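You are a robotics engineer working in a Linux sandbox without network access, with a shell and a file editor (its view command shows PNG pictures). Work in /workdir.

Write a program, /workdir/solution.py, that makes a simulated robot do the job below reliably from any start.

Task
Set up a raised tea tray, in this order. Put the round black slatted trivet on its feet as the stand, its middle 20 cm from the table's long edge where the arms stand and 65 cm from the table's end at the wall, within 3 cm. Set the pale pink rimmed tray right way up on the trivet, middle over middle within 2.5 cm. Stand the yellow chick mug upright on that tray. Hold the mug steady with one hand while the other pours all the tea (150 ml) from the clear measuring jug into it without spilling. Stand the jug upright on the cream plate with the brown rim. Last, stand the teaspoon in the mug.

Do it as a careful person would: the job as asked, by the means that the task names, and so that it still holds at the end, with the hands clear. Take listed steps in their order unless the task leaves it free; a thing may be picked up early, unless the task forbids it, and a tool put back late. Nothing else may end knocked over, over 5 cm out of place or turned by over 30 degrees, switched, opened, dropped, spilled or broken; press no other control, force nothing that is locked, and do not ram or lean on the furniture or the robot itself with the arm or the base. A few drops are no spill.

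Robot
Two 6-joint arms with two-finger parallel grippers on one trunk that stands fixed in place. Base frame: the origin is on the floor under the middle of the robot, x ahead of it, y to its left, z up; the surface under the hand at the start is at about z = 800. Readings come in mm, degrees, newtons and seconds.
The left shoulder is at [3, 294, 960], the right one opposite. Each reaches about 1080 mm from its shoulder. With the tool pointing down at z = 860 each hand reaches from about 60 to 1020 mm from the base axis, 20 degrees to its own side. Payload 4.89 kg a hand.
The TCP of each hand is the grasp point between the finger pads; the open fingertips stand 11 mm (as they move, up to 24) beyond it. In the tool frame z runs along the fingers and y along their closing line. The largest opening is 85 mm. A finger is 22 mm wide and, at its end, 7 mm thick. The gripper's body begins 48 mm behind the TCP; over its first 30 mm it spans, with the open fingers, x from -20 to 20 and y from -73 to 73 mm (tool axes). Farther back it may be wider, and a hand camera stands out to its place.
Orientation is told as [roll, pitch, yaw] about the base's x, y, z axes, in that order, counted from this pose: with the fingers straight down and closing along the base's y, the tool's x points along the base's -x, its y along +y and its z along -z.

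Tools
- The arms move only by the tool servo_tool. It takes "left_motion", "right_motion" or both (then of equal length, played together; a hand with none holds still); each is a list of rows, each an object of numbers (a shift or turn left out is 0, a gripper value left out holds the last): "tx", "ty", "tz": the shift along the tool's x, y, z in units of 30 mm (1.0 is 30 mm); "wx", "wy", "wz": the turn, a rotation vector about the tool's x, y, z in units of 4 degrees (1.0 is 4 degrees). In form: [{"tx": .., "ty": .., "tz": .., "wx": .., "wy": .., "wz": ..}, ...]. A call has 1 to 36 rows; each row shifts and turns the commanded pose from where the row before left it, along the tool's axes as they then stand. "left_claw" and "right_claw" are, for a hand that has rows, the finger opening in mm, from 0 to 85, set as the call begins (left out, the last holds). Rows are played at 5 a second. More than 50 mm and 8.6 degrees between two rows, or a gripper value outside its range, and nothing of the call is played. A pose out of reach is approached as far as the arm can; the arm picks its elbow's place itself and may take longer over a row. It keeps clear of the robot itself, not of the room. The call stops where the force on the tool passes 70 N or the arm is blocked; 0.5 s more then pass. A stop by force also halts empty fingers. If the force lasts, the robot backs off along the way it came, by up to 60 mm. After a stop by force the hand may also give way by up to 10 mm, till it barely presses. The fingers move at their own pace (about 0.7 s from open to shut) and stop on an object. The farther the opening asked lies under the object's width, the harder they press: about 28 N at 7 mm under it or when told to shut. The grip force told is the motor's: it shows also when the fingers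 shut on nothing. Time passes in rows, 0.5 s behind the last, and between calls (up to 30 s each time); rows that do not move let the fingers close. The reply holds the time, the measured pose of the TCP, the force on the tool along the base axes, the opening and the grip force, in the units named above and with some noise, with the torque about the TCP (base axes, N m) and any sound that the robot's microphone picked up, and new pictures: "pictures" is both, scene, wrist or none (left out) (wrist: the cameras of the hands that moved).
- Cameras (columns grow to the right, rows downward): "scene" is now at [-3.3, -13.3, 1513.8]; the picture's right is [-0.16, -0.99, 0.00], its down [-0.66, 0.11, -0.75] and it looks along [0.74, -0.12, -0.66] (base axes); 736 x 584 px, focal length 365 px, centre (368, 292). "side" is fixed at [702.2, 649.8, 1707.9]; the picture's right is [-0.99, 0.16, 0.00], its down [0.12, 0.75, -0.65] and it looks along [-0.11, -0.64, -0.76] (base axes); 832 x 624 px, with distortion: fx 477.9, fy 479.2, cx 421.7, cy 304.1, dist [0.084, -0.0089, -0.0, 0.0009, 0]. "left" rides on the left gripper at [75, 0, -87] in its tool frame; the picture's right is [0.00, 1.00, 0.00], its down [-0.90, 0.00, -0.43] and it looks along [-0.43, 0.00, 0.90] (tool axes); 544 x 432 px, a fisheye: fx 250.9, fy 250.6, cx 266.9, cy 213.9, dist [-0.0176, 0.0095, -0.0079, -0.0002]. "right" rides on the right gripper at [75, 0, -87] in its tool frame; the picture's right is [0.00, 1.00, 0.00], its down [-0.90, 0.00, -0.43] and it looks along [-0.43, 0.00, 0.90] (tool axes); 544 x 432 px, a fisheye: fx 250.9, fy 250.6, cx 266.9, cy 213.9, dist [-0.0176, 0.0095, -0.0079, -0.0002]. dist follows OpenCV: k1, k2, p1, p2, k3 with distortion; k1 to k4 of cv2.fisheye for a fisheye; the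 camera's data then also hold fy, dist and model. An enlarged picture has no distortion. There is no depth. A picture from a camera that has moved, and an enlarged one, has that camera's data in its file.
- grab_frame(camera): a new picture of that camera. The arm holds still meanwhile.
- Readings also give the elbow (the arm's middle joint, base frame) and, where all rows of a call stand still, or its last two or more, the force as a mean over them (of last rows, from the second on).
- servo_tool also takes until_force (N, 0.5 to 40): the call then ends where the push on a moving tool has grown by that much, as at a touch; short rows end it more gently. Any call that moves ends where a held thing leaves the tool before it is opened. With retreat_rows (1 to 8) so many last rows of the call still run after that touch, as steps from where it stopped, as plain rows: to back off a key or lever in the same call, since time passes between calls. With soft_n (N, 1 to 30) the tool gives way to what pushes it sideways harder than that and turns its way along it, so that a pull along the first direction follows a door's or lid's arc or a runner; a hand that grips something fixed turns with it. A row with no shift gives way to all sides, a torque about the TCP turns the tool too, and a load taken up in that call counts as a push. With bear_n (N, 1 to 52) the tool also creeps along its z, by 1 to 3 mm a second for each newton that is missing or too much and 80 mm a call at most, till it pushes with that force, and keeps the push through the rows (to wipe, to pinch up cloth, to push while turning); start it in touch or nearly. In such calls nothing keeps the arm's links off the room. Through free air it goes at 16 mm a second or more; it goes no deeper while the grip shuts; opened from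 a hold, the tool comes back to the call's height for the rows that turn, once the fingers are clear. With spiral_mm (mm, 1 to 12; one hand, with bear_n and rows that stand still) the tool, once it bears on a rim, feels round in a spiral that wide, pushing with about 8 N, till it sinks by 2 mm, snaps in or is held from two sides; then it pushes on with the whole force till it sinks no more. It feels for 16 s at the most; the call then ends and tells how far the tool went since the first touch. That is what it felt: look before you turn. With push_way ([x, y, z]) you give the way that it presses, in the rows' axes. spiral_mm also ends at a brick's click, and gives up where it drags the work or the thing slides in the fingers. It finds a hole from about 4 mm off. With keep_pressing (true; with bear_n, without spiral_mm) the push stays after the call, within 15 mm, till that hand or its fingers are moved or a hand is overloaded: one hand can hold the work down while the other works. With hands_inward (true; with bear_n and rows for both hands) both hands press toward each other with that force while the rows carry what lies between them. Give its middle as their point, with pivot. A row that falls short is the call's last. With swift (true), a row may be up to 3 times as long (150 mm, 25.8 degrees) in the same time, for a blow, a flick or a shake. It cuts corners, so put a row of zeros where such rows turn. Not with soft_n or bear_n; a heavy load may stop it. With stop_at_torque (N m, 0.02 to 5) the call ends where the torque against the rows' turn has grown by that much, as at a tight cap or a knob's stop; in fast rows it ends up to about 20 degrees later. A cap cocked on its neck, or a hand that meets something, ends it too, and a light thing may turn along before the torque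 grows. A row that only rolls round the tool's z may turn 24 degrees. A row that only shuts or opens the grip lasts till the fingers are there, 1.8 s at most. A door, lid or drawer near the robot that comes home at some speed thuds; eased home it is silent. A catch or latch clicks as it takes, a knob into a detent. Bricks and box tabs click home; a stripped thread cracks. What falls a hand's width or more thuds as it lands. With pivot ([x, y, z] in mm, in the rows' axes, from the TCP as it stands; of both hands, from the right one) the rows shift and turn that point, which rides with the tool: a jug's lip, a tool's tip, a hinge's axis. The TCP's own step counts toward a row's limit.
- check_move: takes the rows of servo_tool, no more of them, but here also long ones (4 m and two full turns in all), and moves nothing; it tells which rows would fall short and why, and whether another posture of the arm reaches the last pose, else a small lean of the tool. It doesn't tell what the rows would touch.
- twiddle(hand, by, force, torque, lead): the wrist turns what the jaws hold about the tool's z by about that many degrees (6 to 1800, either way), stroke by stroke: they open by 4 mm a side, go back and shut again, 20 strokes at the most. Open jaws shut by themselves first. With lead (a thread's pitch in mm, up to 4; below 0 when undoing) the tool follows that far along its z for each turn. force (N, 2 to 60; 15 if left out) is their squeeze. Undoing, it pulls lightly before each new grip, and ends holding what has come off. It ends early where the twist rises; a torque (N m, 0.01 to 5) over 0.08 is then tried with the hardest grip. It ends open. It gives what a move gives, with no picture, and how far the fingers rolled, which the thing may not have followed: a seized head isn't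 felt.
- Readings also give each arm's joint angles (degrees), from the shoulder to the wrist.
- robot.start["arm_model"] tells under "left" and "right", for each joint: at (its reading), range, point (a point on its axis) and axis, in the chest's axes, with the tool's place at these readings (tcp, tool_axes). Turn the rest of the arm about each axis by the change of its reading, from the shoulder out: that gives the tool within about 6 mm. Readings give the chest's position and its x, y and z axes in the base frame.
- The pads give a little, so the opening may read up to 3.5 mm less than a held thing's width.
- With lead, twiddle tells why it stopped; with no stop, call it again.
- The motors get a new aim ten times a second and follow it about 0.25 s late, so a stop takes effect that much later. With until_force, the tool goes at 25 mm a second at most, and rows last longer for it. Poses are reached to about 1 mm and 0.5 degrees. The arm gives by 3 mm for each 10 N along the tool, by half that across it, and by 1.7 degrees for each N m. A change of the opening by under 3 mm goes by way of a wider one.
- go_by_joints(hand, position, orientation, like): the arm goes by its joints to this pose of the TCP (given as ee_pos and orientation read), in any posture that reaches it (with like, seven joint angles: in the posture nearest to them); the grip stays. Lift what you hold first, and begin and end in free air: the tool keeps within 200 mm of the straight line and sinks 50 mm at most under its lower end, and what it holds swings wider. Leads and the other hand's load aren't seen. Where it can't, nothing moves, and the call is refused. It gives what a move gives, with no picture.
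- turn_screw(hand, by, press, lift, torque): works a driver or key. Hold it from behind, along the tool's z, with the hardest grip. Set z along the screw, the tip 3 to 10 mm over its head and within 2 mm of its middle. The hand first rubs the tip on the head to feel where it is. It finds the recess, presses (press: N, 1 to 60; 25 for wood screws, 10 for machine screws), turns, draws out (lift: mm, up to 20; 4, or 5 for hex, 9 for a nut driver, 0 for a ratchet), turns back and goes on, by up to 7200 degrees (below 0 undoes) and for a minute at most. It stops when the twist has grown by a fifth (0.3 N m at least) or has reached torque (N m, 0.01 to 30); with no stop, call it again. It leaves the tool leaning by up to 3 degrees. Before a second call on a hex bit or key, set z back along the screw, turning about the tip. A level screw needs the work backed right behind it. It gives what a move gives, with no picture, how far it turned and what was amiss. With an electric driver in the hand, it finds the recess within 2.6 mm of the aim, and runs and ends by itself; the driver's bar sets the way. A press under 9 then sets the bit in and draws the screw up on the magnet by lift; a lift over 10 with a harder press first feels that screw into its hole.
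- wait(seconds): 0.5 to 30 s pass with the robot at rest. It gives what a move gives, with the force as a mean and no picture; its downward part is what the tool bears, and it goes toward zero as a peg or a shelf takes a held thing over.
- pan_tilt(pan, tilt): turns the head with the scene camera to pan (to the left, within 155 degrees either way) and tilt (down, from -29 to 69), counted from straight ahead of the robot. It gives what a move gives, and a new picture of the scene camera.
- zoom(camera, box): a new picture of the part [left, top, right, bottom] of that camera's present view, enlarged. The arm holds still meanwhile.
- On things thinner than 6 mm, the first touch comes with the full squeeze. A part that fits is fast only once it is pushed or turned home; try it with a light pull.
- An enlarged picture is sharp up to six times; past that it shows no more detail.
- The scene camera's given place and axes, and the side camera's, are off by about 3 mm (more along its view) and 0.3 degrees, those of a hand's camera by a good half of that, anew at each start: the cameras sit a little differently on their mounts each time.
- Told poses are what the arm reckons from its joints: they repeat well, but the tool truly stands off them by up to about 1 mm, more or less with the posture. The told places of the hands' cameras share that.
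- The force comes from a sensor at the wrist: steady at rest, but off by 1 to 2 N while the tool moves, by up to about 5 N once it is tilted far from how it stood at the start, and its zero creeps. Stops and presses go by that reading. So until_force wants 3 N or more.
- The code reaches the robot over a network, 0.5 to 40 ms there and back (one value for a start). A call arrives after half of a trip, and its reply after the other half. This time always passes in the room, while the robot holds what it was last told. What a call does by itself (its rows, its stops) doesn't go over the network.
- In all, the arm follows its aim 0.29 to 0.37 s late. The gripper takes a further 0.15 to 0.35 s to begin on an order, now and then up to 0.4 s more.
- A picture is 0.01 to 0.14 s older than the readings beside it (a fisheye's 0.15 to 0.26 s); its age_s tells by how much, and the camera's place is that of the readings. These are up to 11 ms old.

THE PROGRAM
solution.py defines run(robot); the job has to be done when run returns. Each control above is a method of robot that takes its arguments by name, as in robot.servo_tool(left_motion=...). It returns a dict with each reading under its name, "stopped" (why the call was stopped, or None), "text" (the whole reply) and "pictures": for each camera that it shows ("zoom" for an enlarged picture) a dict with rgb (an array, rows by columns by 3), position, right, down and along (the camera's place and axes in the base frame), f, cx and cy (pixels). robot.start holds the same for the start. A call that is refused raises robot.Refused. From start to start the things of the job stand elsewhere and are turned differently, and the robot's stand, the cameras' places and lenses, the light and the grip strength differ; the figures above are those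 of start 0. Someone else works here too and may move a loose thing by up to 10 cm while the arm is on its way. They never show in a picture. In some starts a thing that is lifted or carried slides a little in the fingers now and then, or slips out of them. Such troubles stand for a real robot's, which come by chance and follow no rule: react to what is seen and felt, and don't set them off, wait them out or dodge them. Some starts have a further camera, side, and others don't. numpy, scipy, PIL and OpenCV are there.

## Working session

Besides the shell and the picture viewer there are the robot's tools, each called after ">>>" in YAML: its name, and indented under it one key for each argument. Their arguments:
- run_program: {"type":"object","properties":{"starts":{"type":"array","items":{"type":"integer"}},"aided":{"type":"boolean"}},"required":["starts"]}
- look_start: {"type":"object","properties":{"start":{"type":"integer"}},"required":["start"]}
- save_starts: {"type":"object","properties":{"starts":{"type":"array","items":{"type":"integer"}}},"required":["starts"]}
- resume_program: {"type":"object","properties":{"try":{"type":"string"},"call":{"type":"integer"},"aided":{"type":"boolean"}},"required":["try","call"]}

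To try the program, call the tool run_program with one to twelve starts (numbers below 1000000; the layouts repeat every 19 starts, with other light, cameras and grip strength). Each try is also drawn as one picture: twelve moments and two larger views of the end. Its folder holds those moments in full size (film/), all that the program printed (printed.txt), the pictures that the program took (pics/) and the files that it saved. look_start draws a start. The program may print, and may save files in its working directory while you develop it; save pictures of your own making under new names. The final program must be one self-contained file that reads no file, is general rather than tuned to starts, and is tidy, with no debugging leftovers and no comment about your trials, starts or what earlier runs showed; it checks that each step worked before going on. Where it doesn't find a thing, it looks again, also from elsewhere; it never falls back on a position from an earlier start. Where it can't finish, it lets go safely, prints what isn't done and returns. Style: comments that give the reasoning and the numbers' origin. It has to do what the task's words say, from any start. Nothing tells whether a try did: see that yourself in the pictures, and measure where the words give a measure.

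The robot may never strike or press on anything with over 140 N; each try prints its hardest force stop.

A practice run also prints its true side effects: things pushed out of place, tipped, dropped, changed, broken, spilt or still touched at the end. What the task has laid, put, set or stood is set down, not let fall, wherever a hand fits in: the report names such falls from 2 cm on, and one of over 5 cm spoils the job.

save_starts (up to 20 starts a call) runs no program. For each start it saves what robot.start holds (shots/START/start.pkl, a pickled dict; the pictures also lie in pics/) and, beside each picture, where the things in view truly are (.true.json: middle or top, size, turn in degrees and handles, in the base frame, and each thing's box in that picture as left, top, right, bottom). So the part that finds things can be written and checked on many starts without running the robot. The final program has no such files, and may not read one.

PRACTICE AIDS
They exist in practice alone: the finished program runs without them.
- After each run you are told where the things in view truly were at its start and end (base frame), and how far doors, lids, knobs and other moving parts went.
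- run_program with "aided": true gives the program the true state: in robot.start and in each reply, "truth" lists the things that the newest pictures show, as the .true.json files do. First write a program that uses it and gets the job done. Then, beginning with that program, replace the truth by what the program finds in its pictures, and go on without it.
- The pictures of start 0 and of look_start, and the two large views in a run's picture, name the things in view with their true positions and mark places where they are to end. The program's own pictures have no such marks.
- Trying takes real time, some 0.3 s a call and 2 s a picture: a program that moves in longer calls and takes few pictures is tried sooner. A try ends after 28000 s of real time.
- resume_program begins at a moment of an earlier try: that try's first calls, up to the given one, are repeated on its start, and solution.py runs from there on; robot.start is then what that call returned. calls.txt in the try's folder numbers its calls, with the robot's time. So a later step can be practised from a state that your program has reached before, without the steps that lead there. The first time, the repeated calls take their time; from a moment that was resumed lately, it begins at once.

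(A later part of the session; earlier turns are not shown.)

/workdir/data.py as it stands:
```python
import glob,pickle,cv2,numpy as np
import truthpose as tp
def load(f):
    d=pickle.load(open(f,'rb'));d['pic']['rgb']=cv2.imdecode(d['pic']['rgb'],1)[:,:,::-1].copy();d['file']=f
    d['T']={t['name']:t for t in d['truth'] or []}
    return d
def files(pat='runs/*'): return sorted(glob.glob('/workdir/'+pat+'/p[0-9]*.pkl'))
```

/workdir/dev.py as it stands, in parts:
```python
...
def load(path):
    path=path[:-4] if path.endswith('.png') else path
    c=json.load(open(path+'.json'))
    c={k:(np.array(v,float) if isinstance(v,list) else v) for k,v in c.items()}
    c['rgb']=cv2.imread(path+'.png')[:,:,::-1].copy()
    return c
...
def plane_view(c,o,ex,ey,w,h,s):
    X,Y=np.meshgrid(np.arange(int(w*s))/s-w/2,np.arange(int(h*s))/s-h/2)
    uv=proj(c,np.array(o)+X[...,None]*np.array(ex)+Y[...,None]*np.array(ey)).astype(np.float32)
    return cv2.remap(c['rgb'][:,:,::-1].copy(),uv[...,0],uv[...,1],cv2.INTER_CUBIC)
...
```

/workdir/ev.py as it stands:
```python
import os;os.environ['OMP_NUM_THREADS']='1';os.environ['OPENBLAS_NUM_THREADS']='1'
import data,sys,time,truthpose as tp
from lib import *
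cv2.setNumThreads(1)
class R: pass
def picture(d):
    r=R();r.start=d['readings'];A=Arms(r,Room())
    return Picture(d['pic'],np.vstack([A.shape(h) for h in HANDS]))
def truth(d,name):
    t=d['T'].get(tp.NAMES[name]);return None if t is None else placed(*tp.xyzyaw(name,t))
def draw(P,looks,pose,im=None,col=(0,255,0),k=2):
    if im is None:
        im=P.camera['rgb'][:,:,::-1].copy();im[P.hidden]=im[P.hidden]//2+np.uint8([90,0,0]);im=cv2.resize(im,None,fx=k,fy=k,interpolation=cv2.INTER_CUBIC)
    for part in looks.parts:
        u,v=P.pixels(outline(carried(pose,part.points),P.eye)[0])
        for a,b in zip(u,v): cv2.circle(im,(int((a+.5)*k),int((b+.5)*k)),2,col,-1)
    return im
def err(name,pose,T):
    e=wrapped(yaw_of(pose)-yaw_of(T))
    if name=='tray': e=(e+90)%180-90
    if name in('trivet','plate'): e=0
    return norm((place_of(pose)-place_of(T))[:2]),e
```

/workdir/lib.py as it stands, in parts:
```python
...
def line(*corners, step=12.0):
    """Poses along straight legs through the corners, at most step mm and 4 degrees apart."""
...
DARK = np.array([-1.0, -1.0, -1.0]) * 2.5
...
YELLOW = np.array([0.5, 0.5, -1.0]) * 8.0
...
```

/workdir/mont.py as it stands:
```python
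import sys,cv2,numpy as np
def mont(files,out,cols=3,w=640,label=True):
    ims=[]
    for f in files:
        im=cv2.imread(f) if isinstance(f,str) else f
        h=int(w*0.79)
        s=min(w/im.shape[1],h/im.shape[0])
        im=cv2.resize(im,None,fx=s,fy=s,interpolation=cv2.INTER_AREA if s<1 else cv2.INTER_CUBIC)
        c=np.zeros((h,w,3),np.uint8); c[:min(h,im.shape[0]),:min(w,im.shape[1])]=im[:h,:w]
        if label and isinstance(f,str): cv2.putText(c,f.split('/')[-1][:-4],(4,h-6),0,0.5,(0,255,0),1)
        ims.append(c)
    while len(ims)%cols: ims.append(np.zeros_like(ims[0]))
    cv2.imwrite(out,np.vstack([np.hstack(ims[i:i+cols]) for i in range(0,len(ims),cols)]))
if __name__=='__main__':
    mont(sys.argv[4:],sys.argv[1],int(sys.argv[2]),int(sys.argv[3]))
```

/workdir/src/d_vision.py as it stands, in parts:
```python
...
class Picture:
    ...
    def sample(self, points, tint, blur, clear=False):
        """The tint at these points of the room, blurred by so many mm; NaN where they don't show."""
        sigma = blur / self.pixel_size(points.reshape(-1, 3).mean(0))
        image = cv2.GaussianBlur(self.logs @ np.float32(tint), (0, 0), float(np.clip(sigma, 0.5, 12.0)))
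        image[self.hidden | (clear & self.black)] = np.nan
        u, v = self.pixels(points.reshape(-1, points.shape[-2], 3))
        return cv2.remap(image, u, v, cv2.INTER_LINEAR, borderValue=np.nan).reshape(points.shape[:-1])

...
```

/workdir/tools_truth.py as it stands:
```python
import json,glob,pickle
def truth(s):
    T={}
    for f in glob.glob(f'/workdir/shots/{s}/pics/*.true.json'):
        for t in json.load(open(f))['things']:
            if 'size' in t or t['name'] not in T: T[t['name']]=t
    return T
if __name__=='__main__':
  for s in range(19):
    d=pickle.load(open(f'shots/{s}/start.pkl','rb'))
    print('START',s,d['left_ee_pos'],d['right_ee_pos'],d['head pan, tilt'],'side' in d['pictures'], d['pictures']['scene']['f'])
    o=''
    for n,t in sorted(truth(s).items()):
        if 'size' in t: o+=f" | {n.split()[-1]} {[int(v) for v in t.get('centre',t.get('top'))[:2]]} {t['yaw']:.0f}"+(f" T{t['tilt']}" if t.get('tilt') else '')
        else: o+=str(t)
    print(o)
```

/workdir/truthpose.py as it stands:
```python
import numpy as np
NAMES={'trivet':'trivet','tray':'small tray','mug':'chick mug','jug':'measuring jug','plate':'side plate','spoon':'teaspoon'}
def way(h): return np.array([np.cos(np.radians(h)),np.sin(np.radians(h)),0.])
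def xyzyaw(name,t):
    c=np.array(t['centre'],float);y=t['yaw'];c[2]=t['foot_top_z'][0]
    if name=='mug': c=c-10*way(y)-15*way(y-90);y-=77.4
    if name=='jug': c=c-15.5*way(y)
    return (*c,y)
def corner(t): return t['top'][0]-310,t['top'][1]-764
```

```bash
cd /workdir; cat > t11.py <<'E'
from ev import *
from mont import mont
import matplotlib
E
python -c "import matplotlib" ; cat > t11.py <<'E'
from ev import *
from mont import mont
from dev import plane_view
rows=[]
for f in data.files('runs/01[34]*'):
    if 'p003' not in f: continue
    d=data.load(f);P=picture(d);cx,cy=tp.corner(d['T']['back table'])
    im=plane_view(d['pic'],[cx+500,cy+50,800],np.array([1.,0,0]),np.array([0,-1.,0]),1200,300,0.8)
    rows.append(im)
    y=np.arange(-40,41,4.);x=np.arange(20,1100,5.)
    pts=np.stack(np.broadcast_arrays(cx+x[None],cy+y[:,None],800.),-1)
    print(f[14:26],'dark',np.round(100*(lambda a:a-a[-1])(np.nanmedian(P.sample(pts,DARK/7.5,1),1))).astype(int))
    print(f[14:26],'yell',np.round(100*(lambda a:a-a[-1])(np.nanmedian(P.sample(pts,YELLOW/8,1),1))).astype(int))
cv2.imwrite('view/a.png',np.vstack([np.hstack(rows[i:i+2]) for i in range(0,10,2)]))
E
python t11.py
```

```text
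013_start0/p dark [-4 -4 -4 -4 -3 -2 -1  0  1  3  5  6  7  7  5  4  4  3  2  1  0]
013_start0/p yell [1 1 1 1 1 1 1 1 2 2 2 1 2 1 1 0 0 0 0 0 0]
013_start5/p dark [ 0  1  1  2  2  3  5  6  8  9 10 10  9  8  6  5  3  2  1  1  0]
013_start5/p yell [2 2 2 2 3 3 3 3 3 3 2 2 1 0 0 0 0 0 0 0 0]
014_start1/p dark [-1  0  0  1  2  4  5  7  8  9 11 11 10  9  8  6  4  3  2  1  0]
014_start1/p yell [4 4 4 4 4 4 5 4 4 4 3 2 1 1 1 1 1 0 0 0 0]
014_start12/ dark [-1  0  0  0  1  2  3  5  7  9 10 11 11  9  8  7  5  4  2  1  0]
014_start12/ yell [3 3 3 3 3 3 3 3 3 3 3 2 1 1 0 0 0 0 0 0 0]
014_start16/ dark [ 1  2  2  4  5  7  9 10 10  9  8  7  6  5  4  3  2  1  1  0  0]
014_start16/ yell [2 2 2 2 2 2 2 2 1 1 0 0 0 0 0 0 0 0 0 0 0]
014_start3/p dark [ 2  3  4  5  6  8  9 12 14 15 13 11  9  8  7  6  4  3  2  1  0]
014_start3/p yell [3 3 3 3 3 3 3 3 3 3 2 1 1 1 0 0 0 0 0 0 0]
014_start4/p dark [ 2  2  3  4  6  7 10 11 12 14 12 10  9  7  6  4  3  2  1  0  0]
014_start4/p yell [3 3 3 3 3 3 3 3 3 2 1 1 1 1 1 0 0 0 0 0 0]
014_start6/p dark [ 1  2  2  3  5  6  7  9 10 10 10  9  8  8  6  5  3  2  1  0  0]
014_start6/p yell [3 3 3 3 4 4 4 4 3 3 2 1 1 0 0 0 0 0 0 0 0]
014_start8/p dark [1 2 3 3 4 5 6 7 8 8 9 8 8 7 6 5 4 3 2 1 0]
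014_start8/p yell [4 4 4 4 4 4 4 4 4 4 3 3 2 1 1 1 1 1 0 0 0]
014_start9/p dark [ 2  3  4  6  8 10 12 13 12 11 11 10  9  7  5  4  3  2  1  0  0]
014_start9/p yell [4 4 4 4 4 4 4 4 3 2 2 1 1 1 1 1 1 0 0 0 0]Traceback (most recent call last):
  File "<string>", line 1, in <module>
    import matplotlib
ModuleNotFoundError: No module named 'matplotlib'
```

View /workdir/view/a.png

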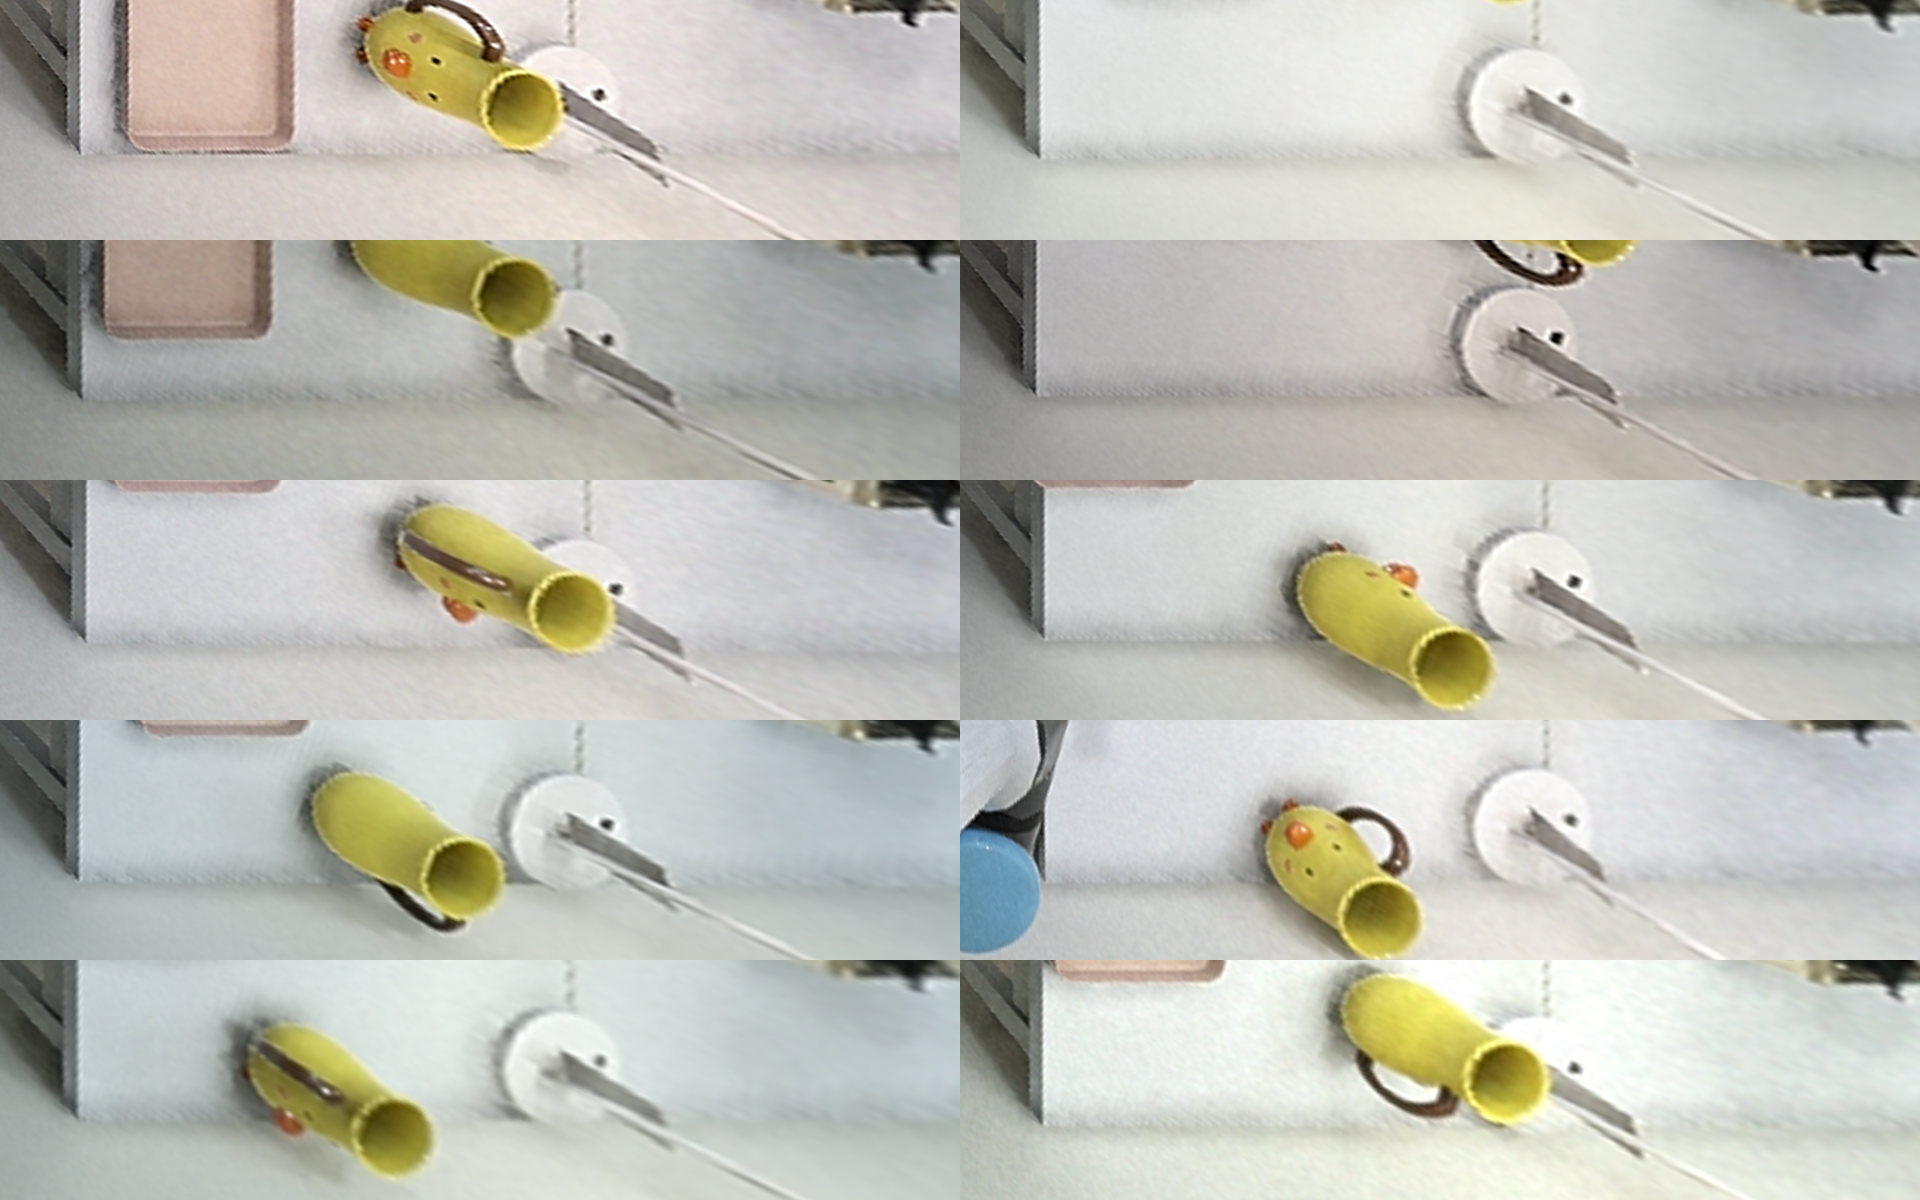

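```bash
cd /workdir; cat > t11.py <<'E'
from ev import *
from mont import mont
from dev import plane_view
rows=[]
for f in data.files('runs/01[34]*'):
    d=data.load(f)
    if not d['note'] or d['note'][:2]!=('tray','inspect') or int(f.split('/')[-1][1:4])>22: continue
    P=picture(d);cx,cy=tp.corner(data.load(f.rsplit('/',1)[0]+'/p003_scene.pkl')['T']['back table'])
    im=plane_view(d['pic'],[cx+200,cy+150,800],np.array([1.,0,0]),np.array([0,-1.,0]),640,500,0.6)
    rows.append(im)
    y=np.arange(-40,41,4.);x=np.arange(20,500,5.)
    pts=np.stack(np.broadcast_arrays(cx+x[None],cy+y[:,None],800.),-1)
    print(f[14:26],np.round(P.eye-[cx,cy,800]),'dark',np.round(100*(lambda a:a-a[0])(np.nanmedian(P.sample(pts,DARK/7.5,1),1))).astype(int))
cv2.imwrite('view/a.png',np.vstack([np.hstack(rows[i:i+5]) for i in range(0,10,5)]))
E
python t11.py 2>&1 | grep -v Warn
```

```text
013_start0/p [149. 167. 341.] dark [ 0  0  0  0  0  1  1  5  9 16 24 20 16 11 12 19 16  9 13 12  9]
013_start5/p [187. 362. 341.] dark [ 0  0  0  0  0 -1 -1  0  2  7 13 16 13  9  5  2  0 -1 -2 -3 -4]
014_start1/p [116. 237. 341.] dark [  0   0   0   0   0   0   1   3   9  18  24  19  12   7   4   0  -2  -4
  -6  -9 -10]
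014_start12/ [282. 371. 341.] dark [ 0  0  1  0  1  2  4  8 14 19 21 16 12  8  5  2  0 -1 -2 -4 -5]
014_start16/ [120. 347. 341.] dark [ 0  0 -1 -1 -1 -1  0  3  7 12 15 14 10  6  3  1  0 -1 -2 -3 -4]
014_start3/p [ 74. 345. 341.] dark [ 0  0  0  0  0  0  1  4  9 15 18 15 10  6  3  1  0 -2 -3 -4 -6]
014_start4/p [164. 338. 340.] dark [ 0  0 -1 -1 -1  0  1  5 10 16 19 16 12  8  4  2  1  0 -1 -2 -4]
014_start6/p [156. 398. 341.] dark [  0  -1   0   0   0   0   2   8  11  14  15  11   6   3  -1  -2  -3  -4
  -5  -7 -11]
014_start8/p [ 99. 373. 341.] dark [ 0  0 -1 -2 -1 -1 -1  2  8 13 15 12  8  4  0 -2 -3 -5 -6 -7 -9]
014_start9/p [104. 334. 341.] dark [ 0 -1  0  0 -1 -1 -1  0  3  8 14 18 18 12  8  4  2  1 -1 -2 -4]
```

View /workdir/view/a.png

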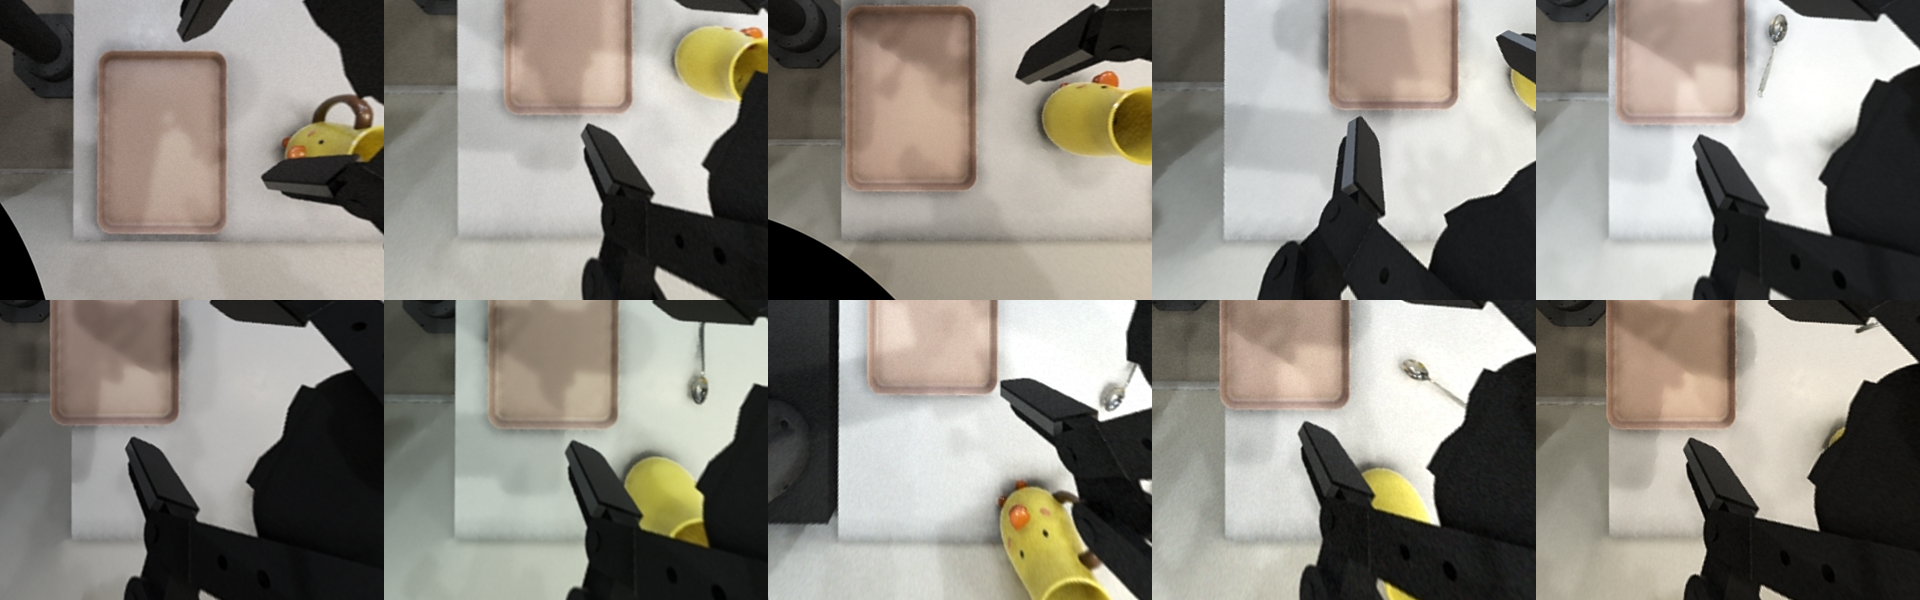

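```bash
cd /workdir; cat > t12.py <<'E'
from tools_truth import truth
import truthpose as tp,numpy as np
from collections import defaultdict
R=defaultdict(list)
for s in range(19):
    T=truth(s);c=tp.corner(T['back table'])
    for n,t in T.items():
        if 'centre' in t and t['centre'][0]-c[0]<760: R[n].append((t['centre'][0]-c[0],t['centre'][1]-c[1],t.get('yaw',0),t['size']))
for n,v in R.items():
    a=np.array([x[:3] for x in v]);print(n,len(v),a.min(0),a.max(0),v[0][3])
E
python t12.py
```

```text
Traceback (most recent call last):
  File "/workdir/t12.py", line 8, in <module>
    if 'centre' in t and t['centre'][0]-c[0]<760: R[n].append((t['centre'][0]-c[0],t['centre'][1]-c[1],t.get('yaw',0),t['size']))
                                                                                                                      ~^^^^^^^^
KeyError: 'size'
```

```bash
cd /workdir; sed -i "s/t\['size'\]/{k:v for k,v in t.items() if 'size' in k or 'foot' in k}/" t12.py; python t12.py
```

```text
trivet 19 [  78.  690. -176.] [237. 940. 178.] {'size': [180.0, 180.0, 18.0], 'foot_top_z': [800.0, 818.0]}
small tray 19 [ 73. 167.  90.] [282. 397.  90.] {'size': [290.0, 205.0, 20.0], 'foot_top_z': [800.0, 820.0]}
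chick mug 19 [ 235.   70. -178.] [527. 298. 178.] {'size': [129.0, 139.0, 114.0], 'foot_top_z': [800.0, 914.0]}
measuring jug 19 [ 402.  439. -180.] [512. 740. 161.] {'size': [173.0, 120.0, 145.0], 'foot_top_z': [800.0, 945.0]}
side plate 19 [ 332.  865. -148.] [ 520. 1075.  175.] {'size': [170.0, 170.0, 18.0], 'foot_top_z': [800.0, 818.0]}
teaspoon 19 [ 267.  261. -176.] [527. 545. 163.] {'size': [140.0, 29.0, 14.0], 'foot_top_z': [800.0, 814.0]}
lamp head 7 [522. 178.   0.] [523. 178.   0.] {}
```

```bash
cd /workdir; cat > t11.py <<'E'
from ev import *
from dev import plane_view
import dev
from tools_truth import truth as tr
rows=[]
for s in range(19):
    import pickle
    c=pickle.load(open(f'shots/{s}/start.pkl','rb'))['pictures']['scene'];c={k:np.array(v) if isinstance(v,list) else v for k,v in c.items()}
    cx,cy=tp.corner(tr(s)['back table'])
    im=plane_view(c,[cx+350,cy+1100,800],np.array([0,-1.,0]),np.array([-1.,0,0]),900,760,0.42)
    for y in range(700,1550,100): cv2.line(im,(int((1550-y)*.42),0),(int((1550-y)*.42),5 if y%500 else 15),(0,0,255),1)
    for x in range(0,731,100): cv2.line(im,(0,int((730-x)*.42)),(5 if x%500 else 15,int((730-x)*.42)),(0,0,255),1)
    rows.append(im)
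rows.append(rows[0]*0)
cv2.imwrite('view/a.png',np.vstack([np.hstack(rows[i:i+5]) for i in range(0,20,5)]))
E
python t11.py 2>&1 | grep -v Warn
```

```text
(no output)
```

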